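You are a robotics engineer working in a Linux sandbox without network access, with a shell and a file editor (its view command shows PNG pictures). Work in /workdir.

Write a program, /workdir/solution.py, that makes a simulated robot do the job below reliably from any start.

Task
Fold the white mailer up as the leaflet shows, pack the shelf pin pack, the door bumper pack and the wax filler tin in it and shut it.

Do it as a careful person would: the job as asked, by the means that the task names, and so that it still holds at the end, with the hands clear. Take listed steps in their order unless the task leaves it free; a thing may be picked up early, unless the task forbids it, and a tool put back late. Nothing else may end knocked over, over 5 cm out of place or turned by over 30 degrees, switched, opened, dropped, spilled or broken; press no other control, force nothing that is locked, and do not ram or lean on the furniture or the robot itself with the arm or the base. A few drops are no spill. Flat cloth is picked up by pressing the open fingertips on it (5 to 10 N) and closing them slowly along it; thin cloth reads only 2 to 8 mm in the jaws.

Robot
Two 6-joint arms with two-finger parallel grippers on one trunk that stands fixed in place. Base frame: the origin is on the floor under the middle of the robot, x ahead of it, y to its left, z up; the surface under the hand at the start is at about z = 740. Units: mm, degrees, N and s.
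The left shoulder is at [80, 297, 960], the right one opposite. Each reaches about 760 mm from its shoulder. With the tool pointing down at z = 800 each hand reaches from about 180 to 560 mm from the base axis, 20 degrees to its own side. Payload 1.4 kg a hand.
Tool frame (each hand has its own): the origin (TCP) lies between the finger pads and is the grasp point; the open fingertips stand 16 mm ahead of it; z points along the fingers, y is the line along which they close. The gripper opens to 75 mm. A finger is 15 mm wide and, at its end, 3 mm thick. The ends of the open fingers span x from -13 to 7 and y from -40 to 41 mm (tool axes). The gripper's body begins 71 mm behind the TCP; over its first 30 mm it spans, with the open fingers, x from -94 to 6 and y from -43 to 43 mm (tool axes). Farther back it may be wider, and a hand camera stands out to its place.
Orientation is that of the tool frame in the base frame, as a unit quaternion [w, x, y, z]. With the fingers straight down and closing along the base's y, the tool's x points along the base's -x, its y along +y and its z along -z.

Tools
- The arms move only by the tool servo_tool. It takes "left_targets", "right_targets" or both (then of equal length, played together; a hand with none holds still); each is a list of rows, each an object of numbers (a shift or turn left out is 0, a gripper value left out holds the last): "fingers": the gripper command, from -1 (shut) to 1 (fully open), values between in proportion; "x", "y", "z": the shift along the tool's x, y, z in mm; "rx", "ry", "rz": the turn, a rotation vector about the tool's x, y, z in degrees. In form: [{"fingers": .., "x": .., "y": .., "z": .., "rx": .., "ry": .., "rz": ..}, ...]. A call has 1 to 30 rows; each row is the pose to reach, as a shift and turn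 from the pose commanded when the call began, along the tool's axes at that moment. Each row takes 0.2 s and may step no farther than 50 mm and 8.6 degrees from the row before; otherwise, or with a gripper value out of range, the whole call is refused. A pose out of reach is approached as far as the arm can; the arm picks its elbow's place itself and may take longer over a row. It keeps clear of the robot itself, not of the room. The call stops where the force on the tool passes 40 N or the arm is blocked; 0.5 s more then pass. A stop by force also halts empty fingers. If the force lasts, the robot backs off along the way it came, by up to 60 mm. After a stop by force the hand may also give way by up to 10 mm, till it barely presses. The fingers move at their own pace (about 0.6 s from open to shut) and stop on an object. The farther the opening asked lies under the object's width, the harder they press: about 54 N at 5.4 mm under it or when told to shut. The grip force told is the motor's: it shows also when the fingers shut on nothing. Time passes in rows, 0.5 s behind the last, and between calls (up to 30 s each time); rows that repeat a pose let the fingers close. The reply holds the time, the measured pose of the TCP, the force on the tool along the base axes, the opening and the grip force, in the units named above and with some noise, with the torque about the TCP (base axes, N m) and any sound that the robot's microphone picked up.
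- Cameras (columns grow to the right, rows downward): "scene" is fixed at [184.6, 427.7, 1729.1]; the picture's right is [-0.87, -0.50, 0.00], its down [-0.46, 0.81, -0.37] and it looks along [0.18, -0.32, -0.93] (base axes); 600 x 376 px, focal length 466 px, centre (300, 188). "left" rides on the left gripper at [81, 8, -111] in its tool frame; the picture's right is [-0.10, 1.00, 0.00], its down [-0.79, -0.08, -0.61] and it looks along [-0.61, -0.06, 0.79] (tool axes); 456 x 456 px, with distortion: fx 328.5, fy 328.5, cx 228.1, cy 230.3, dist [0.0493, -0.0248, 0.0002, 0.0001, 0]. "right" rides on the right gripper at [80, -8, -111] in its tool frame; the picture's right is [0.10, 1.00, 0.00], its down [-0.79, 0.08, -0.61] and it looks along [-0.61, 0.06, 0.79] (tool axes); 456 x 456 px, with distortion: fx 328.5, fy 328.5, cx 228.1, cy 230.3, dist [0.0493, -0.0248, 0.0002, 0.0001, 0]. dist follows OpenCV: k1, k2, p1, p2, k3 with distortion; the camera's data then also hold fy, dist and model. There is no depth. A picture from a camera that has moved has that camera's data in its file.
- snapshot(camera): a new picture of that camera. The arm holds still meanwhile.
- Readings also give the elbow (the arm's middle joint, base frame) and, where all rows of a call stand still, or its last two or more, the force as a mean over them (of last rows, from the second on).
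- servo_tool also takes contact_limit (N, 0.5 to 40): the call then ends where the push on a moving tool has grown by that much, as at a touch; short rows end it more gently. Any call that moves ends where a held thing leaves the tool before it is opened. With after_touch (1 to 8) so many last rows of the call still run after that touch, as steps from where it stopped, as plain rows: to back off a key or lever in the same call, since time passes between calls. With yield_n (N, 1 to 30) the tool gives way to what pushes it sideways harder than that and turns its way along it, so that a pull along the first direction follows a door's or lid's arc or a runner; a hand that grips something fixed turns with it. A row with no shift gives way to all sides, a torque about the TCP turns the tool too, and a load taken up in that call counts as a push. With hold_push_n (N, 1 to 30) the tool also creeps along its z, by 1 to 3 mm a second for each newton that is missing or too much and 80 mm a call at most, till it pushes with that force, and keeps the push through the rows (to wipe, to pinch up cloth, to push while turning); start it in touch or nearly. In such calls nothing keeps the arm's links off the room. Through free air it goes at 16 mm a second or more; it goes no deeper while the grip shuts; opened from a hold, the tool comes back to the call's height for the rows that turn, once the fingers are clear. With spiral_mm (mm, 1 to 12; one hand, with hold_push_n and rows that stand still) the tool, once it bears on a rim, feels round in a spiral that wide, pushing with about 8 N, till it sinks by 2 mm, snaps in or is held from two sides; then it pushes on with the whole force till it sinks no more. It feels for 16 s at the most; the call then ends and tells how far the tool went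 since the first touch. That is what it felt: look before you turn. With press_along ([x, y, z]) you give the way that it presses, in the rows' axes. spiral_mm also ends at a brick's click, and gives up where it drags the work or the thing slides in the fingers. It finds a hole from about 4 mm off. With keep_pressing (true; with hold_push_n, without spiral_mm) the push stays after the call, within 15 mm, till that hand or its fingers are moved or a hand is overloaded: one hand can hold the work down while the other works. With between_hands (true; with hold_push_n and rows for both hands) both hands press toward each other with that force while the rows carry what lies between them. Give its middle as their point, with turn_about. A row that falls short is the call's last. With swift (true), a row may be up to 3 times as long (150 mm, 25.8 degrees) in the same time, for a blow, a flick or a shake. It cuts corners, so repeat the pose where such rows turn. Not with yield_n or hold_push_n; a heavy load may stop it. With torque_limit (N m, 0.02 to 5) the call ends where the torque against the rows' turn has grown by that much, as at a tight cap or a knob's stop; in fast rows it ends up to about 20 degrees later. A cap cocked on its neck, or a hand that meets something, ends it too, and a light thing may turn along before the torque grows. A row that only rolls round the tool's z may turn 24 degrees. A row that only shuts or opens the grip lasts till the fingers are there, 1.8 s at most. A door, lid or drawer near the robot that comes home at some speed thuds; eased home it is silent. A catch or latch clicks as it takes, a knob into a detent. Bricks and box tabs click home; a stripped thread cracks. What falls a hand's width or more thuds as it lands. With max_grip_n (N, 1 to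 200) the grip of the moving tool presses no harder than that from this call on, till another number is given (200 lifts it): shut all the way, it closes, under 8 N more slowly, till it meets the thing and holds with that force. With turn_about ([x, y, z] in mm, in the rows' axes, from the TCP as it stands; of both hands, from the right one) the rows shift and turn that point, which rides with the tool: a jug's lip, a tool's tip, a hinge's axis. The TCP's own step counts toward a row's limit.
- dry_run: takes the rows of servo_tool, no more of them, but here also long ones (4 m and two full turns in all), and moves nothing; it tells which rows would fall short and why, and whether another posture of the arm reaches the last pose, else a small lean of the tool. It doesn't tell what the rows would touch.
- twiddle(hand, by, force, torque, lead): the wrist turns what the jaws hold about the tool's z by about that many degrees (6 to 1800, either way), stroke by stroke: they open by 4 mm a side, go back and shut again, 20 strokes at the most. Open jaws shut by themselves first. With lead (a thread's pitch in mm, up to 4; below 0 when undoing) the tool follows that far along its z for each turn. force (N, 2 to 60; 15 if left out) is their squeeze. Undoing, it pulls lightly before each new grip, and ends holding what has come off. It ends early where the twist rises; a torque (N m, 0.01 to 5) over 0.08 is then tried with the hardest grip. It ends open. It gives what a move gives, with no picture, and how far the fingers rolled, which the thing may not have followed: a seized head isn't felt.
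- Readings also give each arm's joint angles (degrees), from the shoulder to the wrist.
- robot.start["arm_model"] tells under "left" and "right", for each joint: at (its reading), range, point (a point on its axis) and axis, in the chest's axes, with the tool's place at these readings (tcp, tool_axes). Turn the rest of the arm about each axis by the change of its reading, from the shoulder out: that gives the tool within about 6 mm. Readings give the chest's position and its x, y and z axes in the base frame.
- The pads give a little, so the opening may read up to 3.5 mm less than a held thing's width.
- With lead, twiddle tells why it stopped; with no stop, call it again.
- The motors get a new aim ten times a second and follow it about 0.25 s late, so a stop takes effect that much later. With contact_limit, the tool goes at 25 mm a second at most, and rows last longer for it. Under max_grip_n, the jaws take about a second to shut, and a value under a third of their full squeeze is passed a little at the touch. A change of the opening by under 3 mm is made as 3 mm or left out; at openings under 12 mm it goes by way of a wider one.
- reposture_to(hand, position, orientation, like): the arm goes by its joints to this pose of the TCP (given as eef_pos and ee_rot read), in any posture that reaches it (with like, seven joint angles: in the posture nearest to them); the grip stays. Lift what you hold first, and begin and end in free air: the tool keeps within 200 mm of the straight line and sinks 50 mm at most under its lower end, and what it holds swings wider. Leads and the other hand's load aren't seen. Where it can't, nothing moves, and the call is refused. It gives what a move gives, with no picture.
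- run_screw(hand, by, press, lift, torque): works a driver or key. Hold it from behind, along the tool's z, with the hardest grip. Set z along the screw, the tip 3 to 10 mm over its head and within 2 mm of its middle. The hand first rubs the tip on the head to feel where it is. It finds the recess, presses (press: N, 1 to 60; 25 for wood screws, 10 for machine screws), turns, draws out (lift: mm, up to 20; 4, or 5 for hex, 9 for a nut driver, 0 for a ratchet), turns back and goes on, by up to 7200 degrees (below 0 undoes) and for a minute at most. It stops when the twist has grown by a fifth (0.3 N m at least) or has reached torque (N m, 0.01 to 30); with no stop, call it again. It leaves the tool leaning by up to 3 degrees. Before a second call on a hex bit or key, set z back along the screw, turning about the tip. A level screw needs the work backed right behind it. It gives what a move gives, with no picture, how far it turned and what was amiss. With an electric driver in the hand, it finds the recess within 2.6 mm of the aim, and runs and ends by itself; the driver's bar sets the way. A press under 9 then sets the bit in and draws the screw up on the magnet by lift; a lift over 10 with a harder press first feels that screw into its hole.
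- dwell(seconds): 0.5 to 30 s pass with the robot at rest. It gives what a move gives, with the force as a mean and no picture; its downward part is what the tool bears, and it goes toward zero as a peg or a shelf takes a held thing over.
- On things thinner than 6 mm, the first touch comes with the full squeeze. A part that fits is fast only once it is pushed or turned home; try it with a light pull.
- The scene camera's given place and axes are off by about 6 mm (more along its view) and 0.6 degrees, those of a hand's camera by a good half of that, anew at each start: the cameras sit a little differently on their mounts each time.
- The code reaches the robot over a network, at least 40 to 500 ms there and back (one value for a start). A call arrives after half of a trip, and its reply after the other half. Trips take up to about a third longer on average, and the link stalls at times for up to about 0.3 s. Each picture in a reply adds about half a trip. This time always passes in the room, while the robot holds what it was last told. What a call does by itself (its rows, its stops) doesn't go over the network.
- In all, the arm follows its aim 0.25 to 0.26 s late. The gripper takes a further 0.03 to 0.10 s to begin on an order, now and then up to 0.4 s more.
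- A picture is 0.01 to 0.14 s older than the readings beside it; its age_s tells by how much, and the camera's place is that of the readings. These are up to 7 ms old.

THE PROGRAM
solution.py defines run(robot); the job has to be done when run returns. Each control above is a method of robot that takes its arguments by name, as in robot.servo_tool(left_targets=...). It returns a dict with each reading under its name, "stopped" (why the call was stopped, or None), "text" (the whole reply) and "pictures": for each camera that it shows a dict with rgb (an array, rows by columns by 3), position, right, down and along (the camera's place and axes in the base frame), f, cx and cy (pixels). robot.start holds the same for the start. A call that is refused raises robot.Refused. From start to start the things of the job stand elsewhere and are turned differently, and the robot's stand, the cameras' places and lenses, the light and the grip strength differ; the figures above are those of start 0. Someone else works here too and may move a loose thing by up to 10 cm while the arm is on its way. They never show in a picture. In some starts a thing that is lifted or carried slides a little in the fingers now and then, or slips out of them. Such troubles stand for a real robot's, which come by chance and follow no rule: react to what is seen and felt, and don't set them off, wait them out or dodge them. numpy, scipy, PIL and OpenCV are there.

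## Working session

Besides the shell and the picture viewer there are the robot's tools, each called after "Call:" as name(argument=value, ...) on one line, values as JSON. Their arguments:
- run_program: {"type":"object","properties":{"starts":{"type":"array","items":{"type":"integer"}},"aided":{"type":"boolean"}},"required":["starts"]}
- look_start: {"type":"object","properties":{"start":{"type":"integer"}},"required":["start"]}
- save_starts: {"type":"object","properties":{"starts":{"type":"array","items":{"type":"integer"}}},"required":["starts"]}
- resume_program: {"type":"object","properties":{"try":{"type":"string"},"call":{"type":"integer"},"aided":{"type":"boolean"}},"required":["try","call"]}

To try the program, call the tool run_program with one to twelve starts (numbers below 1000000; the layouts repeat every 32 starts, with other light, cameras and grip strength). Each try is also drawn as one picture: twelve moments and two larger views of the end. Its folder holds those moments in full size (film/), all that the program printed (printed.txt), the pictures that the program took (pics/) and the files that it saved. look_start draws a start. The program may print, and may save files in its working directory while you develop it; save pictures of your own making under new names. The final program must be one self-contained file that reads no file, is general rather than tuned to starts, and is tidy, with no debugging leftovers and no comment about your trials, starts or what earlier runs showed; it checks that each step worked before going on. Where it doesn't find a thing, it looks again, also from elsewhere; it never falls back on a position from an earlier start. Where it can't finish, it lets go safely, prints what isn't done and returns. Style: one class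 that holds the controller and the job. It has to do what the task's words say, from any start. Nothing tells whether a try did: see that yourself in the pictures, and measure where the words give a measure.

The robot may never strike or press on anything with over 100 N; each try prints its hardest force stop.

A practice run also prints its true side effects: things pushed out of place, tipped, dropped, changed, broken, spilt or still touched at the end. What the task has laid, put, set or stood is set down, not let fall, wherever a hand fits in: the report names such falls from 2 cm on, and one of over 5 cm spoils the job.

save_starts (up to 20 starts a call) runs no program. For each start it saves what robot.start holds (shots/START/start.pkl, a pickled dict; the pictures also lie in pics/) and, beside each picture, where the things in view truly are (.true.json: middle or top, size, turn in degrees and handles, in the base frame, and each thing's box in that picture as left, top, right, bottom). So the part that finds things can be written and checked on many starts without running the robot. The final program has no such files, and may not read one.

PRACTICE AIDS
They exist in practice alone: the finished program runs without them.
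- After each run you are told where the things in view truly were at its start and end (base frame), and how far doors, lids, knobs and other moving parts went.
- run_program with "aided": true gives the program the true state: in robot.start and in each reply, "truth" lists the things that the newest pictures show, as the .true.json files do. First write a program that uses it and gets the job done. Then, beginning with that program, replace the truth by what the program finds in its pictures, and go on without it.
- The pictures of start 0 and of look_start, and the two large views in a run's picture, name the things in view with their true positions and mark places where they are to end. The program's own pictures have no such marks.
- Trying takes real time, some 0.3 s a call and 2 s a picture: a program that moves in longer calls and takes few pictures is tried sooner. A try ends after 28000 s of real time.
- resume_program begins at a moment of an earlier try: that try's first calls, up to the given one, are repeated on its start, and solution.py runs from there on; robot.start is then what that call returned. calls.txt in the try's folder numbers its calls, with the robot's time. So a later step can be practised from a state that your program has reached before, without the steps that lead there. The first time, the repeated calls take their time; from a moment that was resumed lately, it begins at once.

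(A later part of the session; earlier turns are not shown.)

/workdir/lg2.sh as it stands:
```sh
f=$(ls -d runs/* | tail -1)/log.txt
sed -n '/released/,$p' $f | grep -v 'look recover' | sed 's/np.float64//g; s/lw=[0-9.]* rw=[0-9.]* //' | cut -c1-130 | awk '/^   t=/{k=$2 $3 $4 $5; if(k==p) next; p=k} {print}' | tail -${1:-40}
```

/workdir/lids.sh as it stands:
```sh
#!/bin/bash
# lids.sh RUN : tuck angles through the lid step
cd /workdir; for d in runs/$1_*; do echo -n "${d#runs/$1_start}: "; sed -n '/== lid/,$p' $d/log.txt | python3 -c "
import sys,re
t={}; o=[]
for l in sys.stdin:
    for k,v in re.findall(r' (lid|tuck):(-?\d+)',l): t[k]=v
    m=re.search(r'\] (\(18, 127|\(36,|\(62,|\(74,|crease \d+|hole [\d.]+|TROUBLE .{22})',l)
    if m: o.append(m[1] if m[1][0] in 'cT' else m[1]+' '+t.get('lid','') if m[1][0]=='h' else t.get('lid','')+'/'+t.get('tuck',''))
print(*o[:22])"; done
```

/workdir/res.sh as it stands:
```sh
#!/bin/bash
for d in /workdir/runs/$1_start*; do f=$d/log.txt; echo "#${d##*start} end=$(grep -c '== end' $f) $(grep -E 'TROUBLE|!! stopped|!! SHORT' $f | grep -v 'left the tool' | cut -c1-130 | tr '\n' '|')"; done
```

Call:
run_program(starts=[255,269,281,265,254,256,1032,1033,1026,245,257,259], aided=true)

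```text
start 255: the program ran to its end; ended at 1512 s after 827 calls; force stops 0; side effects: none; picture: runs/107_start255/film.png
truly, at the start (base frame, mm): white mailer middle [365.0, 203.0, 741.0], turned -77.0 degrees; shelf pin pack middle [431.0, -122.0, 749.0], turned 3.0 degrees; white mailer inside top [369.0, 204.0, 743.0], turned -77.0 degrees; door bumper pack middle [585.0, -14.0, 748.0], turned -33.0 degrees; wax filler tin middle [311.0, -108.0, 749.0], turned -83.0 degrees; white mailer front wall middle [274.0, 182.0, 741.0], turned to 0.0 degrees (shut 90.0, open 0.0); white mailer right outer wall middle [393.0, 80.0, 741.0], turned to 0.0 degrees (shut 90.0, open 0.0); white mailer back wall middle [457.0, 224.0, 741.0], turned to -0.0 degrees (shut 90.0, open 0.0); white mailer right front ear middle [301.0, 68.0, 741.0], turned to -0.0 degrees (shut 90.0, open 0.0); white mailer left outer wall middle [337.0, 326.0, 741.0], turned to 0.0 degrees (shut 90.0, open 0.0); white mailer right wall top middle [401.0, 45.0, 741.0], turned to 0.0 degrees (shut 90.0, open 0.0); black liner middle [450.0, -185.0, 747.0], turned 0.0 degrees; white mailer left front ear middle [249.0, 297.0, 741.0], turned to -0.0 degrees (shut 90.0, open 0.0); white mailer right back ear middle [482.0, 109.0, 741.0], turned to 0.0 degrees (shut 90.0, open 0.0); white mailer right inner wall middle [409.0, 11.0, 741.0], turned to 0.0 degrees (shut 90.0, open 0.0); white mailer left back ear middle [430.0, 338.0, 741.0], turned to 0.0 degrees (shut 90.0, open 0.0)
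truly, at the end (base frame, mm): spin cap middle [320.0, -461.0, 755.0], turned 0.0 degrees; spin cap middle [320.0, -395.0, 755.0], turned 0.0 degrees; teal oblong tile middle [345.0, -685.0, 745.0], turned 0.0 degrees; blue square tile middle [335.0, -300.0, 745.0], turned -90.0 degrees; yellow square tile middle [413.0, -300.0, 745.0], turned -90.0 degrees; white oblong tile middle [345.0, -763.0, 745.0], turned 0.0 degrees; setting board middle [505.0, -495.0, 766.0], turned -90.0 degrees; yellow square tile middle [491.0, -300.0, 745.0], turned -90.0 degrees; black liner middle [450.0, -230.0, 747.0], turned 0.0 degrees
truly, parts that move: white mailer front wall turns from 90 (shut) to 0 (open) degrees: 0 at the start, 0 to 150.6 on the way, 89.5 at the end; white mailer right outer wall turns from 90 (shut) to 0 (open) degrees: 0 at the start, -3.2 to 90.5 on the way, 89.7 at the end; white mailer back wall turns from 90 (shut) to 0 (open) degrees: -0 at the start, -0.4 to 91.2 on the way, 90.9 at the end; white mailer right front ear turns from 90 (shut) to 0 (open) degrees: -0 at the start, -37.2 to 153.4 on the way, 89.6 at the end; white mailer left outer wall turns from 90 (shut) to 0 (open) degrees: 0 at the start, -0.1 to 90.4 on the way, 89.7 at the end; white mailer right wall top turns from 90 (shut) to 0 (open) degrees: 0 at the start, -0.1 to 81.6 on the way, 78.8 at the end; white mailer left front ear turns from 90 (shut) to 0 (open) degrees: -0 at the start, -37.2 to 153 on the way, 89.6 at the end; white mailer right back ear turns from 90 (shut) to 0 (open) degrees: 0 at the start, 0 to 154.1 on the way, 89.6 at the end

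start 269: the program ran to its end; ended at 1135 s after 621 calls; force stops 0; side effects: none; picture: runs/107_start269/film.png
truly, at the start (base frame, mm): white mailer middle [445.0, 102.0, 741.0], turned -90.0 degrees; shelf pin pack middle [454.0, -191.0, 749.0], turned 59.0 degrees; white mailer inside top [449.0, 102.0, 743.0], turned -90.0 degrees; door bumper pack middle [672.0, -137.0, 748.0], turned 171.0 degrees; wax filler tin middle [756.0, -98.0, 749.0], turned 145.0 degrees; white mailer front wall middle [352.0, 102.0, 741.0], turned to 0.0 degrees (shut 90.0, open 0.0); white mailer left front ear middle [352.0, 219.0, 741.0], turned to -0.0 degrees (shut 90.0, open 0.0); white mailer right front ear middle [353.0, -16.0, 741.0], turned to -0.0 degrees (shut 90.0, open 0.0); white mailer right inner wall middle [446.0, -95.0, 741.0], turned to 0.0 degrees (shut 90.0, open 0.0); white mailer left outer wall middle [445.0, 228.0, 741.0], turned to 0.0 degrees (shut 90.0, open 0.0); white mailer right wall top middle [446.0, -60.0, 741.0], turned to 0.0 degrees (shut 90.0, open 0.0); white mailer right outer wall middle [446.0, -24.0, 741.0], turned to 0.0 degrees (shut 90.0, open 0.0); white mailer left wall top middle [445.0, 264.0, 741.0], turned to 0.0 degrees (shut 90.0, open 0.0); white mailer back wall middle [539.0, 102.0, 741.0], turned to -0.0 degrees (shut 90.0, open 0.0); white mailer left inner wall middle [444.0, 299.0, 741.0], turned to 0.0 degrees (shut 90.0, open 0.0); white mailer left back ear middle [537.0, 220.0, 741.0], turned to 0.0 degrees (shut 90.0, open 0.0)
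truly, at the end (base frame, mm): spin cap middle [420.0, -495.0, 755.0], turned 0.0 degrees; spin cap middle [420.0, -561.0, 755.0], turned 0.0 degrees; blue square tile middle [435.0, -400.0, 745.0], turned -90.0 degrees; yellow square tile middle [513.0, -400.0, 745.0], turned -90.0 degrees
truly, parts that move: white mailer front wall turns from 90 (shut) to 0 (open) degrees: 0 at the start, 0 to 149.8 on the way, 89.2 at the end; white mailer left front ear turns from 90 (shut) to 0 (open) degrees: -0 at the start, -33.8 to 153.3 on the way, 89.6 at the end; white mailer right front ear turns from 90 (shut) to 0 (open) degrees: -0 at the start, -33.8 to 153.6 on the way, 89.6 at the end; white mailer right inner wall turns from 90 (shut) to 0 (open) degrees: 0 at the start, 0 to 138.1 on the way, 101.9 at the end; white mailer left outer wall turns from 90 (shut) to 0 (open) degrees: 0 at the start, -2.2 to 90.5 on the way, 89.7 at the end; white mailer right wall top turns from 90 (shut) to 0 (open) degrees: 0 at the start, -0.1 to 80.2 on the way, 77.3 at the end; white mailer right outer wall turns from 90 (shut) to 0 (open) degrees: 0 at the start, -4.6 to 90.5 on the way, 89.7 at the end; white mailer left wall top turns from 90 (shut) to 0 (open) degrees: 0 at the start, -0.4 to 81.3 on the way, 78.1 at the end

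start 281: the program ran to its end; ended at 1151 s after 600 calls; force stops 0; side effects: none; picture: runs/107_start281/film.png
truly, at the start (base frame, mm): white mailer middle [471.0, 123.0, 741.0], turned -71.0 degrees; shelf pin pack middle [579.0, -210.0, 749.0], turned -154.0 degrees; white mailer inside top [475.0, 125.0, 743.0], turned -71.0 degrees; door bumper pack middle [691.0, -38.0, 748.0], turned 128.0 degrees; wax filler tin middle [398.0, -149.0, 749.0], turned -76.0 degrees; white mailer left front ear middle [346.0, 205.0, 741.0], turned to -0.0 degrees (shut 90.0, open 0.0); white mailer front wall middle [383.0, 93.0, 741.0], turned to 0.0 degrees (shut 90.0, open 0.0); white mailer left outer wall middle [431.0, 243.0, 741.0], turned to 0.0 degrees (shut 90.0, open 0.0); white mailer left wall top middle [419.0, 277.0, 741.0], turned to 0.0 degrees (shut 90.0, open 0.0); white mailer left inner wall middle [408.0, 310.0, 741.0], turned to 0.0 degrees (shut 90.0, open 0.0); white mailer left back ear middle [521.0, 264.0, 741.0], turned to 0.0 degrees (shut 90.0, open 0.0); white mailer right front ear middle [421.0, -18.0, 741.0], turned to -0.0 degrees (shut 90.0, open 0.0); white mailer back wall middle [561.0, 154.0, 741.0], turned to -0.0 degrees (shut 90.0, open 0.0); white mailer right outer wall middle [512.0, 4.0, 741.0], turned to 0.0 degrees (shut 90.0, open 0.0); white mailer right wall top middle [523.0, -30.0, 741.0], turned to 0.0 degrees (shut 90.0, open 0.0); white mailer right back ear middle [597.0, 42.0, 741.0], turned to 0.0 degrees (shut 90.0, open 0.0)
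truly, at the end (base frame, mm): spin cap middle [420.0, -495.0, 755.0], turned 0.0 degrees; spin cap middle [420.0, -561.0, 755.0], turned 0.0 degrees; blue square tile middle [435.0, -400.0, 745.0], turned -90.0 degrees; yellow square tile middle [513.0, -400.0, 745.0], turned -90.0 degrees; teal oblong tile middle [445.0, -785.0, 745.0], turned 0.0 degrees
truly, parts that move: white mailer left front ear turns from 90 (shut) to 0 (open) degrees: -0 at the start, -39.4 to 153.4 on the way, 89.6 at the end; white mailer front wall turns from 90 (shut) to 0 (open) degrees: 0 at the start, 0 to 151.2 on the way, 89.4 at the end; white mailer left outer wall turns from 90 (shut) to 0 (open) degrees: 0 at the start, -2 to 90.5 on the way, 89.7 at the end; white mailer left wall top turns from 90 (shut) to 0 (open) degrees: 0 at the start, -0.3 to 83.3 on the way, 80.2 at the end; white mailer left inner wall turns from 90 (shut) to 0 (open) degrees: 0 at the start, 0 to 137.8 on the way, 99 at the end; white mailer left back ear turns from 90 (shut) to 0 (open) degrees: 0 at the start, 0 to 153.5 on the way, 89.5 at the end; white mailer right front ear turns from 90 (shut) to 0 (open) degrees: -0 at the start, -39.4 to 153.3 on the way, 89.6 at the end; white mailer back wall turns from 90 (shut) to 0 (open) degrees: -0 at the start, -0.4 to 91.8 on the way, 90.8 at the end

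start 265: the program ran to its end; ended at 1193 s after 644 calls; force stops 1, the hardest at 40 N; side effects: none; picture: runs/107_start265/film.png
truly, at the start (base frame, mm): white mailer middle [476.0, 113.0, 741.0], turned -71.0 degrees; shelf pin pack middle [548.0, -201.0, 749.0], turned -153.0 degrees; white mailer inside top [480.0, 115.0, 743.0], turned -71.0 degrees; door bumper pack middle [669.0, -42.0, 748.0], turned -179.0 degrees; wax filler tin middle [645.0, -194.0, 749.0], turned -119.0 degrees; spin cap middle [420.0, -561.0, 755.0], turned 0.0 degrees; spin cap middle [420.0, -495.0, 755.0], turned 0.0 degrees; blue square tile middle [435.0, -400.0, 745.0], turned -90.0 degrees; white mailer front wall middle [387.0, 83.0, 741.0], turned to 0.0 degrees (shut 90.0, open 0.0); white mailer left front ear middle [350.0, 194.0, 741.0], turned to -0.0 degrees (shut 90.0, open 0.0); yellow square tile middle [513.0, -400.0, 745.0], turned -90.0 degrees; white mailer right front ear middle [426.0, -28.0, 741.0], turned to -0.0 degrees (shut 90.0, open 0.0); white mailer left outer wall middle [435.0, 233.0, 741.0], turned to 0.0 degrees (shut 90.0, open 0.0); teal oblong tile middle [445.0, -785.0, 745.0], turned 0.0 degrees; setting board middle [605.0, -595.0, 766.0], turned -90.0 degrees; white mailer left wall top middle [423.0, 267.0, 741.0], turned to 0.0 degrees (shut 90.0, open 0.0)
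truly, at the end (base frame, mm): spin cap middle [420.0, -495.0, 755.0], turned 0.0 degrees; spin cap middle [420.0, -561.0, 755.0], turned 0.0 degrees; blue square tile middle [435.0, -400.0, 745.0], turned -90.0 degrees; yellow square tile middle [513.0, -400.0, 745.0], turned -90.0 degrees; teal oblong tile middle [445.0, -785.0, 745.0], turned 0.0 degrees
truly, parts that move: white mailer front wall turns from 90 (shut) to 0 (open) degrees: 0 at the start, 0 to 151.4 on the way, 89.4 at the end; white mailer left front ear turns from 90 (shut) to 0 (open) degrees: -0 at the start, -40.3 to 153.9 on the way, 89.6 at the end; white mailer right front ear turns from 90 (shut) to 0 (open) degrees: -0 at the start, -40.3 to 153.4 on the way, 89.6 at the end; white mailer left outer wall turns from 90 (shut) to 0 (open) degrees: 0 at the start, -2.1 to 90.4 on the way, 89.7 at the end; white mailer left wall top turns from 90 (shut) to 0 (open) degrees: 0 at the start, -0.3 to 81.6 on the way, 78.3 at the end; white mailer left inner wall turns from 90 (shut) to 0 (open) degrees: 0 at the start, 0 to 140.5 on the way, 100.9 at the end; white mailer left back ear turns from 90 (shut) to 0 (open) degrees: 0 at the start, -0.2 to 153.6 on the way, 89.6 at the end; white mailer back wall turns from 90 (shut) to 0 (open) degrees: -0 at the start, -0.3 to 91.2 on the way, 90.8 at the end

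start 254: the program ran to its end; ended at 1068 s after 600 calls; force stops 0; side effects: none; picture: runs/107_start254/film.png
truly, at the start (base frame, mm): white mailer middle [321.0, 85.0, 741.0], turned -103.0 degrees; shelf pin pack middle [410.0, -210.0, 749.0], turned 120.0 degrees; white mailer inside top [325.0, 84.0, 743.0], turned -103.0 degrees; door bumper pack middle [581.0, -145.0, 748.0], turned 97.0 degrees; wax filler tin middle [260.0, -222.0, 749.0], turned 83.0 degrees; black liner middle [400.0, -285.0, 747.0], turned 0.0 degrees; black liner middle [400.0, -330.0, 747.0], turned 0.0 degrees; white mailer front wall middle [230.0, 105.0, 741.0], turned to 0.0 degrees (shut 90.0, open 0.0); white mailer left outer wall middle [349.0, 207.0, 741.0], turned to 0.0 degrees (shut 90.0, open 0.0); white mailer back wall middle [413.0, 64.0, 741.0], turned to -0.0 degrees (shut 90.0, open 0.0); white mailer left front ear middle [257.0, 220.0, 741.0], turned to -0.0 degrees (shut 90.0, open 0.0); white mailer left wall top middle [357.0, 242.0, 741.0], turned to 0.0 degrees (shut 90.0, open 0.0); white mailer left back ear middle [437.0, 178.0, 741.0], turned to 0.0 degrees (shut 90.0, open 0.0); yellow square tile middle [363.0, -400.0, 745.0], turned -90.0 degrees; blue square tile middle [285.0, -400.0, 745.0], turned -90.0 degrees; white mailer right outer wall middle [293.0, -38.0, 741.0], turned to 0.0 degrees (shut 90.0, open 0.0)
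truly, at the end (base frame, mm): spin cap middle [270.0, -495.0, 755.0], turned 0.0 degrees; spin cap middle [270.0, -561.0, 755.0], turned 0.0 degrees; blue square tile middle [285.0, -400.0, 745.0], turned -90.0 degrees; yellow square tile middle [363.0, -400.0, 745.0], turned -90.0 degrees; black liner middle [400.0, -330.0, 747.0], turned 0.0 degrees; yellow square tile middle [441.0, -400.0, 745.0], turned -90.0 degrees; setting board middle [455.0, -595.0, 766.0], turned -90.0 degrees; black liner middle [400.0, -285.0, 747.0], turned 0.0 degrees; teal oblong tile middle [295.0, -785.0, 745.0], turned 0.0 degrees; blue square tile middle [519.0, -400.0, 745.0], turned -90.0 degrees; white oblong tile middle [423.0, -785.0, 745.0], turned 0.0 degrees; white oblong tile middle [295.0, -863.0, 745.0], turned 0.0 degrees
truly, parts that move: white mailer front wall turns from 90 (shut) to 0 (open) degrees: 0 at the start, -0.1 to 150.1 on the way, 89.3 at the end; white mailer left outer wall turns from 90 (shut) to 0 (open) degrees: 0 at the start, -0.1 to 90.5 on the way, 89.7 at the end; white mailer back wall turns from 90 (shut) to 0 (open) degrees: -0 at the start, -0.4 to 91.2 on the way, 91.1 at the end; white mailer left front ear turns from 90 (shut) to 0 (open) degrees: -0 at the start, -34.8 to 153.5 on the way, 89.6 at the end; white mailer left wall top turns from 90 (shut) to 0 (open) degrees: 0 at the start, -0.3 to 81.8 on the way, 77.8 at the end; white mailer left back ear turns from 90 (shut) to 0 (open) degrees: 0 at the start, 0 to 153.5 on the way, 89.5 at the end; white mailer right outer wall turns from 90 (shut) to 0 (open) degrees: 0 at the start, -4.1 to 90.4 on the way, 89.6 at the end; white mailer left inner wall turns from 90 (shut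) to 0 (open) degrees: 0 at the start, 0 to 137.7 on the way, 101.4 at the end

start 256: the program ran to its end; ended at 1148 s after 642 calls; force stops 0; side effects: none; picture: runs/107_start256/film.png
truly, at the start (base frame, mm): white mailer middle [386.0, 249.0, 741.0], turned -96.0 degrees; shelf pin pack middle [338.0, -136.0, 749.0], turned 88.0 degrees; white mailer inside top [390.0, 249.0, 743.0], turned -96.0 degrees; door bumper pack middle [306.0, 1.0, 748.0], turned -98.0 degrees; wax filler tin middle [428.0, -44.0, 749.0], turned 5.0 degrees; white mailer front wall middle [293.0, 259.0, 741.0], turned to 0.0 degrees (shut 90.0, open 0.0); white mailer right front ear middle [281.0, 142.0, 741.0], turned to -0.0 degrees (shut 90.0, open 0.0); white mailer right outer wall middle [373.0, 124.0, 741.0], turned to 0.0 degrees (shut 90.0, open 0.0); white mailer right wall top middle [369.0, 88.0, 741.0], turned to 0.0 degrees (shut 90.0, open 0.0); white mailer left front ear middle [306.0, 376.0, 741.0], turned to -0.0 degrees (shut 90.0, open 0.0); white mailer back wall middle [479.0, 240.0, 741.0], turned to -0.0 degrees (shut 90.0, open 0.0); white mailer right inner wall middle [365.0, 53.0, 741.0], turned to 0.0 degrees (shut 90.0, open 0.0); white mailer left outer wall middle [399.0, 375.0, 741.0], turned to 0.0 degrees (shut 90.0, open 0.0); white mailer right back ear middle [466.0, 123.0, 741.0], turned to 0.0 degrees (shut 90.0, open 0.0); white mailer left wall top middle [402.0, 410.0, 741.0], turned to 0.0 degrees (shut 90.0, open 0.0); white mailer left back ear middle [490.0, 357.0, 741.0], turned to 0.0 degrees (shut 90.0, open 0.0)
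truly, at the end (base frame, mm): spin cap middle [270.0, -461.0, 755.0], turned 0.0 degrees; spin cap middle [270.0, -395.0, 755.0], turned 0.0 degrees; teal oblong tile middle [295.0, -685.0, 745.0], turned 0.0 degrees; blue square tile middle [285.0, -300.0, 745.0], turned -90.0 degrees; setting board middle [455.0, -495.0, 766.0], turned -90.0 degrees; yellow square tile middle [363.0, -300.0, 745.0], turned -90.0 degrees; white oblong tile middle [295.0, -763.0, 745.0], turned 0.0 degrees; white oblong tile middle [423.0, -685.0, 745.0], turned 0.0 degrees; yellow square tile middle [441.0, -300.0, 745.0], turned -90.0 degrees; black liner middle [400.0, -230.0, 747.0], turned 0.0 degrees; black liner middle [400.0, -185.0, 747.0], turned 0.0 degrees; blue square tile middle [519.0, -300.0, 745.0], turned -90.0 degrees
truly, parts that move: white mailer front wall turns from 90 (shut) to 0 (open) degrees: 0 at the start, 0 to 150.5 on the way, 89.3 at the end; white mailer right front ear turns from 90 (shut) to 0 (open) degrees: -0 at the start, -36.7 to 153.4 on the way, 89.6 at the end; white mailer right outer wall turns from 90 (shut) to 0 (open) degrees: 0 at the start, -1.8 to 90.4 on the way, 89.7 at the end; white mailer right wall top turns from 90 (shut) to 0 (open) degrees: 0 at the start, -0.3 to 80.9 on the way, 78.2 at the end; white mailer left front ear turns from 90 (shut) to 0 (open) degrees: -0 at the start, -36.7 to 153.2 on the way, 89.6 at the end; white mailer back wall turns from 90 (shut) to 0 (open) degrees: -0 at the start, -0.4 to 91.2 on the way, 91 at the end; white mailer right inner wall turns from 90 (shut) to 0 (open) degrees: 0 at the start, 0 to 139.1 on the way, 101.1 at the end; white mailer left outer wall turns from 90 (shut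) to 0 (open) degrees: 0 at the start, -0.1 to 90.5 on the way, 89.7 at the end

start 1032: the program ran to its end; ended at 1101 s after 610 calls; force stops 0; side effects: none; picture: runs/107_start1032/film.png
truly, at the start (base frame, mm): white mailer middle [546.0, 96.0, 741.0], turned 24.0 degrees; shelf pin pack middle [578.0, -115.0, 749.0], turned 97.0 degrees; white mailer inside top [544.0, 100.0, 743.0], turned 24.0 degrees; door bumper pack middle [357.0, -129.0, 748.0], turned -51.0 degrees; wax filler tin middle [366.0, -211.0, 749.0], turned -95.0 degrees; white mailer left inner wall middle [365.0, 17.0, 741.0], turned to 0.0 degrees (shut 90.0, open 0.0); white mailer left wall top middle [398.0, 31.0, 741.0], turned to 0.0 degrees (shut 90.0, open 0.0); white mailer left back ear middle [401.0, 134.0, 741.0], turned to 0.0 degrees (shut 90.0, open 0.0); white mailer left outer wall middle [431.0, 46.0, 741.0], turned to 0.0 degrees (shut 90.0, open 0.0); white mailer left lid wing middle [374.0, 225.0, 741.0], turned to 0.0 degrees (shut 90.0, open 0.0); black liner middle [500.0, -285.0, 747.0], turned 0.0 degrees; white mailer left front ear middle [475.0, -36.0, 741.0], turned to -0.0 degrees (shut 90.0, open 0.0); black liner middle [500.0, -330.0, 747.0], turned 0.0 degrees; white mailer back wall middle [508.0, 182.0, 741.0], turned to -0.0 degrees (shut 90.0, open 0.0); blue square tile middle [385.0, -400.0, 745.0], turned -90.0 degrees; white mailer lid middle [471.0, 267.0, 741.0], turned to -0.0 degrees (shut 90.0, open 0.0)
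truly, at the end (base frame, mm): spin cap middle [370.0, -495.0, 755.0], turned 0.0 degrees; spin cap middle [370.0, -561.0, 755.0], turned 0.0 degrees; blue square tile middle [385.0, -400.0, 745.0], turned -90.0 degrees; yellow square tile middle [463.0, -400.0, 745.0], turned -90.0 degrees; black liner middle [500.0, -330.0, 747.0], turned 0.0 degrees; teal oblong tile middle [395.0, -785.0, 745.0], turned 0.0 degrees; yellow square tile middle [541.0, -400.0, 745.0], turned -90.0 degrees; black liner middle [500.0, -285.0, 747.0], turned 0.0 degrees; setting board middle [555.0, -595.0, 766.0], turned -90.0 degrees
truly, parts that move: white mailer left inner wall turns from 90 (shut) to 0 (open) degrees: 0 at the start, 0 to 139.5 on the way, 99.7 at the end; white mailer left wall top turns from 90 (shut) to 0 (open) degrees: 0 at the start, -0.4 to 83 on the way, 79.5 at the end; white mailer left back ear turns from 90 (shut) to 0 (open) degrees: 0 at the start, 0 to 153.5 on the way, 89.5 at the end; white mailer left outer wall turns from 90 (shut) to 0 (open) degrees: 0 at the start, -0.1 to 90.4 on the way, 89.7 at the end; white mailer left lid wing turns from 90 (shut) to 0 (open) degrees: 0 at the start, 0 to 151.1 on the way, 89.7 at the end; white mailer left front ear turns from 90 (shut) to 0 (open) degrees: -0 at the start, -41.1 to 153.6 on the way, 89.6 at the end; white mailer back wall turns from 90 (shut) to 0 (open) degrees: -0 at the start, -0.4 to 91.2 on the way, 91 at the end; white mailer lid turns from 90 (shut) to 0 (open) degrees: -0 at the start, -5.2 to 91.3 on the way, 91.2 at the end

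start 1033: the program ran to its end; ended at 1126 s after 605 calls; force stops 0; side effects: none; picture: runs/107_start1033/film.png
truly, at the start (base frame, mm): white mailer middle [476.0, 113.0, 741.0], turned -71.0 degrees; shelf pin pack middle [548.0, -201.0, 749.0], turned -153.0 degrees; white mailer inside top [480.0, 115.0, 743.0], turned -71.0 degrees; door bumper pack middle [669.0, -42.0, 748.0], turned -179.0 degrees; wax filler tin middle [645.0, -194.0, 749.0], turned -119.0 degrees; white mailer left front ear middle [350.0, 194.0, 741.0], turned to -0.0 degrees (shut 90.0, open 0.0); white mailer front wall middle [387.0, 83.0, 741.0], turned to 0.0 degrees (shut 90.0, open 0.0); white mailer left outer wall middle [435.0, 233.0, 741.0], turned to 0.0 degrees (shut 90.0, open 0.0); white mailer left wall top middle [423.0, 267.0, 741.0], turned to 0.0 degrees (shut 90.0, open 0.0); white mailer left inner wall middle [412.0, 300.0, 741.0], turned to 0.0 degrees (shut 90.0, open 0.0); white mailer left back ear middle [525.0, 255.0, 741.0], turned to 0.0 degrees (shut 90.0, open 0.0); spin cap middle [420.0, -495.0, 755.0], turned 0.0 degrees; white mailer right front ear middle [426.0, -28.0, 741.0], turned to -0.0 degrees (shut 90.0, open 0.0); white mailer back wall middle [565.0, 144.0, 741.0], turned to -0.0 degrees (shut 90.0, open 0.0); spin cap middle [420.0, -561.0, 755.0], turned 0.0 degrees; blue square tile middle [435.0, -400.0, 745.0], turned -90.0 degrees
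truly, at the end (base frame, mm): spin cap middle [420.0, -495.0, 755.0], turned 0.0 degrees; spin cap middle [420.0, -561.0, 755.0], turned 0.0 degrees; blue square tile middle [435.0, -400.0, 745.0], turned -90.0 degrees; yellow square tile middle [513.0, -400.0, 745.0], turned -90.0 degrees
truly, parts that move: white mailer left front ear turns from 90 (shut) to 0 (open) degrees: -0 at the start, -37.2 to 153.7 on the way, 89.6 at the end; white mailer front wall turns from 90 (shut) to 0 (open) degrees: 0 at the start, 0 to 150.6 on the way, 89.4 at the end; white mailer left outer wall turns from 90 (shut) to 0 (open) degrees: 0 at the start, -2.2 to 90.5 on the way, 89.7 at the end; white mailer left wall top turns from 90 (shut) to 0 (open) degrees: 0 at the start, -0.3 to 83.3 on the way, 80.3 at the end; white mailer left inner wall turns from 90 (shut) to 0 (open) degrees: 0 at the start, 0 to 139.2 on the way, 99 at the end; white mailer left back ear turns from 90 (shut) to 0 (open) degrees: 0 at the start, 0 to 153.7 on the way, 89.5 at the end; white mailer right front ear turns from 90 (shut) to 0 (open) degrees: -0 at the start, -37.2 to 153 on the way, 89.6 at the end; white mailer back wall turns from 90 (shut) to 0 (open) degrees: -0 at the start, -0.3 to 91.2 on the way, 90.9 at the end

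start 1026: the program ran to its end; ended at 1180 s after 606 calls; force stops 0; side effects: none; picture: runs/107_start1026/film.png
truly, at the start (base frame, mm): white mailer middle [385.0, 131.0, 741.0], turned -88.0 degrees; shelf pin pack middle [647.0, -148.0, 749.0], turned -142.0 degrees; white mailer inside top [389.0, 132.0, 743.0], turned -88.0 degrees; door bumper pack middle [521.0, -132.0, 748.0], turned -54.0 degrees; wax filler tin middle [406.0, -170.0, 749.0], turned -44.0 degrees; white mailer front wall middle [291.0, 127.0, 741.0], turned to 0.0 degrees (shut 90.0, open 0.0); white mailer left outer wall middle [379.0, 257.0, 741.0], turned to 0.0 degrees (shut 90.0, open 0.0); white mailer left front ear middle [287.0, 245.0, 741.0], turned to -0.0 degrees (shut 90.0, open 0.0); black liner middle [450.0, -235.0, 747.0], turned 0.0 degrees; white mailer right inner wall middle [393.0, -66.0, 741.0], turned to 0.0 degrees (shut 90.0, open 0.0); white mailer left wall top middle [378.0, 293.0, 741.0], turned to 0.0 degrees (shut 90.0, open 0.0); white mailer back wall middle [479.0, 135.0, 741.0], turned to -0.0 degrees (shut 90.0, open 0.0); black liner middle [450.0, -280.0, 747.0], turned 0.0 degrees; white mailer left back ear middle [472.0, 253.0, 741.0], turned to 0.0 degrees (shut 90.0, open 0.0); white mailer right wall top middle [391.0, -30.0, 741.0], turned to 0.0 degrees (shut 90.0, open 0.0); white mailer left inner wall middle [376.0, 328.0, 741.0], turned to 0.0 degrees (shut 90.0, open 0.0)
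truly, at the end (base frame, mm): spin cap middle [320.0, -511.0, 755.0], turned 0.0 degrees; spin cap middle [320.0, -445.0, 755.0], turned 0.0 degrees; blue square tile middle [335.0, -350.0, 745.0], turned -90.0 degrees; yellow square tile middle [413.0, -350.0, 745.0], turned -90.0 degrees; teal oblong tile middle [345.0, -735.0, 745.0], turned 0.0 degrees; setting board middle [505.0, -545.0, 766.0], turned -90.0 degrees; yellow square tile middle [491.0, -350.0, 745.0], turned -90.0 degrees; black liner middle [450.0, -280.0, 747.0], turned 0.0 degrees; white oblong tile middle [345.0, -813.0, 745.0], turned 0.0 degrees; black liner middle [446.0, -237.0, 747.0], turned -1.0 degrees; white oblong tile middle [473.0, -735.0, 745.0], turned 0.0 degrees
truly, parts that move: white mailer front wall turns from 90 (shut) to 0 (open) degrees: 0 at the start, 0 to 150.3 on the way, 89.2 at the end; white mailer left outer wall turns from 90 (shut) to 0 (open) degrees: 0 at the start, -0.1 to 90.4 on the way, 89.7 at the end; white mailer left front ear turns from 90 (shut) to 0 (open) degrees: -0 at the start, -35.8 to 153.9 on the way, 89.6 at the end; white mailer right inner wall turns from 90 (shut) to 0 (open) degrees: 0 at the start, 0 to 137 on the way, 100.8 at the end; white mailer left wall top turns from 90 (shut) to 0 (open) degrees: 0 at the start, -0.4 to 82.9 on the way, 79.8 at the end; white mailer back wall turns from 90 (shut) to 0 (open) degrees: -0 at the start, -0.2 to 91.2 on the way, 91.1 at the end; white mailer left back ear turns from 90 (shut) to 0 (open) degrees: 0 at the start, 0 to 153.6 on the way, 89.5 at the end; white mailer right wall top turns from 90 (shut) to 0 (open) degrees: 0 at the start, -0.3 to 81.5 on the way, 78.5 at the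 end

start 245: the program ran to its end; ended at 1366 s after 733 calls; force stops 0; side effects: none; picture: runs/107_start245/film.png
truly, at the start (base frame, mm): white mailer middle [446.0, 241.0, 741.0], turned -79.0 degrees; shelf pin pack middle [372.0, -35.0, 749.0], turned -64.0 degrees; white mailer inside top [450.0, 241.0, 743.0], turned -79.0 degrees; door bumper pack middle [633.0, 1.0, 748.0], turned 4.0 degrees; wax filler tin middle [584.0, -85.0, 749.0], turned -7.0 degrees; white mailer front wall middle [354.0, 222.0, 741.0], turned to 0.0 degrees (shut 90.0, open 0.0); blue square tile middle [385.0, -250.0, 745.0], turned -90.0 degrees; white mailer right front ear middle [378.0, 107.0, 741.0], turned to -0.0 degrees (shut 90.0, open 0.0); black liner middle [500.0, -135.0, 747.0], turned 0.0 degrees; black liner middle [500.0, -180.0, 747.0], turned 0.0 degrees; white mailer left front ear middle [331.0, 337.0, 741.0], turned to -0.0 degrees (shut 90.0, open 0.0); yellow square tile middle [463.0, -250.0, 745.0], turned -90.0 degrees; white mailer right inner wall middle [485.0, 47.0, 741.0], turned to 0.0 degrees (shut 90.0, open 0.0); white mailer right outer wall middle [471.0, 117.0, 741.0], turned to 0.0 degrees (shut 90.0, open 0.0); white mailer right wall top middle [478.0, 82.0, 741.0], turned to 0.0 degrees (shut 90.0, open 0.0); spin cap middle [370.0, -345.0, 755.0], turned 0.0 degrees
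truly, at the end (base frame, mm): spin cap middle [370.0, -411.0, 755.0], turned 0.0 degrees; spin cap middle [370.0, -345.0, 755.0], turned 0.0 degrees; teal oblong tile middle [395.0, -635.0, 745.0], turned 0.0 degrees; white oblong tile middle [395.0, -713.0, 745.0], turned 0.0 degrees; blue square tile middle [385.0, -250.0, 745.0], turned -90.0 degrees; white oblong tile middle [523.0, -635.0, 745.0], turned 0.0 degrees; setting board middle [555.0, -445.0, 766.0], turned -90.0 degrees; yellow square tile middle [463.0, -250.0, 745.0], turned -90.0 degrees
truly, parts that move: white mailer front wall turns from 90 (shut) to 0 (open) degrees: 0 at the start, 0 to 150.4 on the way, 89.3 at the end; white mailer right front ear turns from 90 (shut) to 0 (open) degrees: -0 at the start, -36.3 to 153 on the way, 89.6 at the end; white mailer left front ear turns from 90 (shut) to 0 (open) degrees: -0 at the start, -36.3 to 153.5 on the way, 89.6 at the end; white mailer right inner wall turns from 90 (shut) to 0 (open) degrees: 0 at the start, 0 to 137.4 on the way, 101.8 at the end; white mailer right outer wall turns from 90 (shut) to 0 (open) degrees: 0 at the start, -1.2 to 90.4 on the way, 89.7 at the end; white mailer right wall top turns from 90 (shut) to 0 (open) degrees: 0 at the start, -0.3 to 80.4 on the way, 77.4 at the end; white mailer left inner wall turns from 90 (shut) to 0 (open) degrees: 0 at the start, 0 to 136.6 on the way, 98.9 at the end; white mailer left wall top turns from 90 (shut) to 0 (open) degrees: 0 at the start, -0.3 to 83.9 on the way, 80.4 at the end

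start 257: the program ran to its end; ended at 1107 s after 626 calls; force stops 0; side effects: none; picture: runs/107_start257/film.png
truly, at the start (base frame, mm): white mailer middle [377.0, 117.0, 741.0], turned -64.0 degrees; shelf pin pack middle [639.0, -49.0, 749.0], turned -152.0 degrees; white mailer inside top [381.0, 118.0, 743.0], turned -64.0 degrees; door bumper pack middle [555.0, -133.0, 748.0], turned 21.0 degrees; wax filler tin middle [351.0, -133.0, 749.0], turned 63.0 degrees; white mailer left outer wall middle [322.0, 230.0, 741.0], turned to 0.0 degrees (shut 90.0, open 0.0); white mailer right front ear middle [346.0, -30.0, 741.0], turned to -0.0 degrees (shut 90.0, open 0.0); white mailer left wall top middle [306.0, 262.0, 741.0], turned to 0.0 degrees (shut 90.0, open 0.0); white mailer left back ear middle [409.0, 263.0, 741.0], turned to 0.0 degrees (shut 90.0, open 0.0); white mailer back wall middle [462.0, 158.0, 741.0], turned to -0.0 degrees (shut 90.0, open 0.0); white mailer left front ear middle [243.0, 181.0, 741.0], turned to -0.0 degrees (shut 90.0, open 0.0); white mailer front wall middle [293.0, 75.0, 741.0], turned to 0.0 degrees (shut 90.0, open 0.0); white mailer left inner wall middle [291.0, 294.0, 741.0], turned to 0.0 degrees (shut 90.0, open 0.0); white mailer right inner wall middle [464.0, -61.0, 741.0], turned to 0.0 degrees (shut 90.0, open 0.0); white mailer right wall top middle [448.0, -29.0, 741.0], turned to 0.0 degrees (shut 90.0, open 0.0); white mailer right outer wall middle [433.0, 3.0, 741.0], turned to 0.0 degrees (shut 90.0, open 0.0)
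truly, at the end (base frame, mm): spin cap middle [320.0, -511.0, 755.0], turned 0.0 degrees; spin cap middle [320.0, -445.0, 755.0], turned 0.0 degrees; blue square tile middle [335.0, -350.0, 745.0], turned -90.0 degrees; yellow square tile middle [413.0, -350.0, 745.0], turned -90.0 degrees; teal oblong tile middle [345.0, -735.0, 745.0], turned 0.0 degrees; setting board middle [505.0, -545.0, 766.0], turned -90.0 degrees; yellow square tile middle [491.0, -350.0, 745.0], turned -90.0 degrees; black liner middle [450.0, -280.0, 747.0], turned 0.0 degrees; white oblong tile middle [345.0, -813.0, 745.0], turned 0.0 degrees; black liner middle [450.0, -235.0, 747.0], turned 0.0 degrees; white oblong tile middle [473.0, -735.0, 745.0], turned 0.0 degrees
truly, parts that move: white mailer left outer wall turns from 90 (shut) to 0 (open) degrees: 0 at the start, -0.1 to 90.5 on the way, 89.7 at the end; white mailer right front ear turns from 90 (shut) to 0 (open) degrees: -0 at the start, -39.9 to 153.1 on the way, 89.6 at the end; white mailer left wall top turns from 90 (shut) to 0 (open) degrees: 0 at the start, -0.4 to 80.5 on the way, 77.6 at the end; white mailer left back ear turns from 90 (shut) to 0 (open) degrees: 0 at the start, 0 to 153.6 on the way, 89.6 at the end; white mailer back wall turns from 90 (shut) to 0 (open) degrees: -0 at the start, -0.4 to 91.7 on the way, 90.9 at the end; white mailer left front ear turns from 90 (shut) to 0 (open) degrees: -0 at the start, -39.9 to 153.8 on the way, 89.6 at the end; white mailer front wall turns from 90 (shut) to 0 (open) degrees: 0 at the start, 0 to 151.3 on the way, 89.4 at the end; white mailer left inner wall turns from 90 (shut) to 0 (open) degrees: 0 at the start, 0 to 140.1 on the way, 101.6 at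 the end

start 259: the program ran to its end; ended at 1081 s after 581 calls; force stops 0; side effects: none; picture: runs/107_start259/film.png
truly, at the start (base frame, mm): white mailer middle [333.0, 212.0, 741.0], turned -89.0 degrees; shelf pin pack middle [434.0, -118.0, 749.0], turned -75.0 degrees; white mailer inside top [337.0, 212.0, 743.0], turned -89.0 degrees; door bumper pack middle [235.0, -15.0, 748.0], turned 176.0 degrees; wax filler tin middle [268.0, -110.0, 749.0], turned -49.0 degrees; white mailer back wall middle [427.0, 213.0, 741.0], turned to -0.0 degrees (shut 90.0, open 0.0); white mailer left back ear middle [425.0, 330.0, 741.0], turned to 0.0 degrees (shut 90.0, open 0.0); white mailer right inner wall middle [335.0, 15.0, 741.0], turned to 0.0 degrees (shut 90.0, open 0.0); white mailer left outer wall middle [332.0, 338.0, 741.0], turned to 0.0 degrees (shut 90.0, open 0.0); white mailer left wall top middle [331.0, 374.0, 741.0], turned to 0.0 degrees (shut 90.0, open 0.0); black liner middle [400.0, -185.0, 747.0], turned 0.0 degrees; white mailer right wall top middle [335.0, 50.0, 741.0], turned to 0.0 degrees (shut 90.0, open 0.0); white mailer lid middle [520.0, 214.0, 741.0], turned to -0.0 degrees (shut 90.0, open 0.0); white mailer front wall middle [239.0, 211.0, 741.0], turned to 0.0 degrees (shut 90.0, open 0.0); white mailer left lid wing middle [519.0, 320.0, 741.0], turned to 0.0 degrees (shut 90.0, open 0.0); white mailer left inner wall middle [331.0, 409.0, 741.0], turned to 0.0 degrees (shut 90.0, open 0.0)
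truly, at the end (base frame, mm): spin cap middle [270.0, -461.0, 755.0], turned 0.0 degrees; spin cap middle [270.0, -395.0, 755.0], turned 0.0 degrees; blue square tile middle [285.0, -300.0, 745.0], turned -90.0 degrees; teal oblong tile middle [295.0, -685.0, 745.0], turned 0.0 degrees; yellow square tile middle [363.0, -300.0, 745.0], turned -90.0 degrees; setting board middle [455.0, -495.0, 766.0], turned -90.0 degrees; white oblong tile middle [295.0, -763.0, 745.0], turned 0.0 degrees; white oblong tile middle [423.0, -685.0, 745.0], turned 0.0 degrees; yellow square tile middle [441.0, -300.0, 745.0], turned -90.0 degrees; black liner middle [400.0, -230.0, 747.0], turned 0.0 degrees; black liner middle [400.0, -185.0, 747.0], turned 0.0 degrees; blue square tile middle [519.0, -300.0, 745.0], turned -90.0 degrees
truly, parts that move: white mailer back wall turns from 90 (shut) to 0 (open) degrees: -0 at the start, -0.4 to 91.2 on the way, 91.1 at the end; white mailer left back ear turns from 90 (shut) to 0 (open) degrees: 0 at the start, 0 to 153.5 on the way, 89.5 at the end; white mailer right inner wall turns from 90 (shut) to 0 (open) degrees: 0 at the start, 0 to 139.2 on the way, 101.9 at the end; white mailer left outer wall turns from 90 (shut) to 0 (open) degrees: 0 at the start, -0.1 to 90.5 on the way, 89.6 at the end; white mailer left wall top turns from 90 (shut) to 0 (open) degrees: 0 at the start, -0.4 to 87.5 on the way, 85 at the end; white mailer right wall top turns from 90 (shut) to 0 (open) degrees: 0 at the start, -0.1 to 80.5 on the way, 77.4 at the end; white mailer lid turns from 90 (shut) to 0 (open) degrees: -0 at the start, -6.1 to 91.1 on the way, 91.1 at the end; white mailer front wall turns from 90 (shut) to 0 (open) degrees: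 0 at the start, 0 to 151.2 on the way, 89.3 at the end
```

```bash
cd /workdir; ./res.sh 107 | cut -c1-200; ./lids.sh 107; grep -c "rw:[1-9]" runs/107_*/log.txt | tr '\n' ' ' | sed 's/runs.107_start//g;s/.log.txt//g'; grep -h "hand_over.*rw" runs/107_*/log.txt | cut -c1-120
```

```text
#1026 end=1 
#1032 end=1   [62] !! stopped in row 9 (right hand): the arm was blocked (hand on something  |
#1033 end=1 
#245 end=1 
#254 end=1 
#255 end=1   [589] TROUBLE the lid does not stay shut @ shut_lid:1909 step_lid:1929|  [666] TROUBLE the lid does not stay shut @ shut_lid:1909 step_lid:1929|  [743] TROUBLE the lid does not stay shut 
#256 end=1 
#257 end=1 
#259 end=1 
#265 end=1   [67] !! stopped in row 9 (right hand): the force on the tool passed its limit  |
#269 end=1 
#281 end=1 
1026: 10/123 crease 125 26/129 59/125 75/105 hole 1.8 91
1032: 9/123 crease 125 26/127 57/124 76/101 hole 1.7 91
1033: 9/121 crease 122 24/125 56/122 75/106 hole 1.9 91
245: 13/112 crease 131 29/116 61/112 72/102 hole 1.3 91
254: 11/115 crease 127 29/115 64/110 77/100 hole 1.8 91
255: 14/103 crease 135 32/109 61/103 72/73 TROUBLE the lid does not stay  30/104 crease 133 45/106 62/100 77/66 TROUBLE the lid does not stay  29/102 crease 136 45/102 69/79 75/69 TROUBLE the lid does not stay  31/106 crease 136 44/115 67/110
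256: 13/111 crease 129 30/115 59/111 69/103 hole 1.9 91
257: 11/119 crease 126 30/121 64/115 77/100 hole 1.8 91
259: 14/109 crease 132 30/116 61/111 72/102 hole 1.8 91
265: 11/123 crease 123 27/123 58/118 75/102 hole 1.8 91
269: 13/114 crease 127 31/115 62/109 75/101 hole 1.3 91
281: 11/119 crease 125 28/123 60/118 75/102 hole 1.3 91
1026:2 1032:2 1033:2 245:2 254:2 255:2 256:2 257:2 259:2 265:3 269:2 281:3 
```

```bash
cd /workdir && sed -n '/== lid/,$p' runs/107_start255/log.txt | sed 's/np.float64//g;s/\.[0-9]\{6,\}//g' | grep -v "look recover\|then \|!!\|look pin\|pinned\|released\|closed in\|\] down\|pressed" | cut -c1-125 | head -64
```

```text
== lid [561] t=1021
[568] (10, 51, (-25), 14) l [4 30 220] e[4 1 10] F[1 2 1] g45.2/0 lid:5 tuck:49
[569] (12, 72, -12, 15) l [2 21 200] e[2 -2 6] F[1 3 2] g56.2/0 back:91 lid:9 tuck:65
[570] (12, 90, 0, 15) l [2 19 189] e[2 -5 8] F[2 2 4] g59.3/0 tuck:77
[571] (13, 105, 11, 12) l [2 16 173] e[2 -8 2] F[0 -1 4] g53.2/0 tuck:94
[572] (15, 118, 23, 6) l [2 21 170] e[2 -2 10] F[0 -2 4] g42.2/1 tuck:97
[573] (18, 127, 35) l [3 21 162] e[3 1 12] F[0 -4 3] g33.4/2 lid:14 tuck:103
[573] crease 135 
[574] (36, (135), 36) l [3 -6 144] e[3 -5 12] F[0 1 4] g29.6/3 lid:32 tuck:109
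[577] (62, (135), 36) l [6 -33 103] e[6 -9 4] F[-1 -1 6] g29.3/2 B(379,30,-92,0) lid:61 tuck:103
[578] (74, 110, 36) l [3 -44 80] e[3 -8 1] F[0 -1 2] g43.3/1 B(383,29,-93,0) front:90 lid:72 tuck:73
  [589] TROUBLE the lid does not stay shut @ shut_lid:1909 step_lid:1929
[633] look open_lid 0.77 e[-3.4  3.1  0.3]  front:91
[634] opened l [14 98 207] e[0 -6 -6] F[-2 -5 -2] g74.9/0 back:88 lid:-13 tuck:56
[638] look open_lid 0.79 e[0.8 3.6 0. ] lid=11(+1~2) tuck=55(-1~2)  back:90 lid:10
[645] (10, (63), (-18), 14) l [2 9 199] e[2 0 3] F[0 3 1] g50.9/0 lid:16 tuck:60
[646] (12, 72, -12, 15) l [1 1 185] e[1 -5 -3] F[1 1 2] g54.0/0 lid:19 tuck:71
[647] (12, 90, 0, 15) l [1 0 167] e[1 -10 -9] F[0 0 2] g57.0/0 lid:22 tuck:87
[648] (13, 105, 11, 12) l [0 0 156] e[0 -11 -9] F[0 0 3] g54.3/0 tuck:98
[649] (15, 118, 23, 6) l [0 1 151] e[0 -10 -3] F[0 -3 2] g42.2/1 lid:25 tuck:104
[650] (18, 127, 35) l [1 1 148] e[1 -9 4] F[1 -3 3] g35.0/1 lid:30
[650] crease 133 
[651] (36, (133), 36) l [1 -18 129] e[1 -14 -1] F[0 1 3] g30.4/3 lid:45 tuck:106
[654] (62, (133), 36) l [3 -31 102] e[3 -7 4] F[-1 -1 5] g30.4/2 B(398,29,-94,0) li:101 lid:62 tuck:100
[655] (74, 110, 36) l [-1 -46 72] e[-1 -10 -6] F[-1 0 1] g43.3/0 B(403,29,-94,0) lid:77 tuck:66
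  [666] TROUBLE the lid does not stay shut @ shut_lid:1909 step_lid:1929
[710] look open_lid 0.74 e[-3.8  3.9 -0.3] 
[711] opened l [15 99 208] e[1 -4 -4] F[-1 -2 0] g74.9/0 front:91 back:88 lid:-13 tuck:56
[715] look open_lid 0.81 e[0.8 3.8 0.2] lid=11(+1~2) tuck=56(-1~2)  back:90 lid:10 tuck:58
[722] (10, (64), (-17), 14) l [3 9 203] e[3 0 8] F[1 2 1] g52.1/0 lid:15
[723] (12, 72, -12, 15) l [1 1 188] e[1 -5 0] F[1 2 0] g55.9/0 lid:20 tuck:68
[724] (12, 90, 0, 15) l [0 0 172] e[0 -8 -3] F[0 0 2] g58.9/0 lid:21 tuck:82
[725] (13, 105, 11, 12) l [0 0 162] e[0 -10 -3] F[0 0 3] g52.1/0 tuck:94
[726] (15, 118, 23, 6) l [0 1 154] e[0 -9 0] F[0 -3 1] g41.4/1 lid:24 tuck:102
[727] (18, 127, 35) l [1 1 151] e[1 -8 7] F[-1 -5 2] g31.5/2 lid:29
[727] crease 136 
[728] (36, (136.0), 36) l [2 -21 131] e[2 -18 0] F[-1 -1 2] g30.0/1 lid:45
[731] (62, (136.0), 36) l [1 -38 94] e[1 -15 -4] F[1 0 1] g28.1/0 B(422,26,-96,0) lid:69 tuck:79
[732] (74, 110, 36) l [0 -45 75] e[0 -9 -3] F[-1 -2 1] g42.6/1 lid:75 tuck:69
[743] look shut_lid 0.36 e[-3.1 -0.2  0.5] lid=91(+36~0) tuck=88(+38~0)  lid:55 tuck:50
  [743] TROUBLE the lid does not stay shut @ shut_lid:1909 step_lid:1929
[788] look open_lid 0.72 e[-3.6  3.1  0.3] 
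[789] opened l [14 99 205] e[0 -4 -8] F[-1 -3 0] g74.9/0 B(431,24,-98,0) front:91 back:88 lid:-12 tuck:56
[793] look open_lid 0.77 e[3.4 4.  0. ] lid=13(+2~2) tuck=59(-2~2)  back:90 lid:11 tuck:61
[798] (10, (67), (-15), 14) l [2 4 195] e[2 -1 4] F[1 1 1] g53.2/0 lid:18 tuck:63
[799] (12, 72, -12, 15) l [1 -6 182] e[1 -7 -4] F[0 4 1] g56.2/0 lid:23 tuck:69
[800] (12, 90, 0, 15) l [2 -7 166] e[2 -11 -7] F[0 0 2] g56.2/1 lid:25 tuck:85
[801] (13, 105, 11, 12) l [2 -7 154] e[2 -14 -8] F[0 0 3] g53.6/0 lid:26 tuck:96
[802] (15, 118, 23, 6) l [1 -5 147] e[1 -12 -5] F[-2 -4 1] g41.0/0 tuck:106
[803] (18, 127, 35) l [2 -4 147] e[2 -10 5] F[-1 -5 4] g32.3/3 lid:31
[803] crease 136 
[804] (36, (136.0), 36) l [2 -19 129] e[2 -15 -1] F[0 1 3] g29.3/2 lid:44 tuck:115
[807] (62, (136.0), 36) l [1 -37 91] e[1 -14 -8] F[0 1 0] g29.3/3 B(435,23,-99,0) lid:67 tuck:110
[808] (74, 110, 36) l [0 -44 71] e[0 -9 -8] F[0 -1 1] g42.6/0 lid:77 tuck:100
[819] look shut_lid 0.71 
[825] look lid_gap 0.73 e[0.2 5.9 0.7]  back:91
[825] hole 1.3 r [148 -36 150] e[-1 -1 0] F[0 0 -1] g0.0/31
== end [827] t=1512
```

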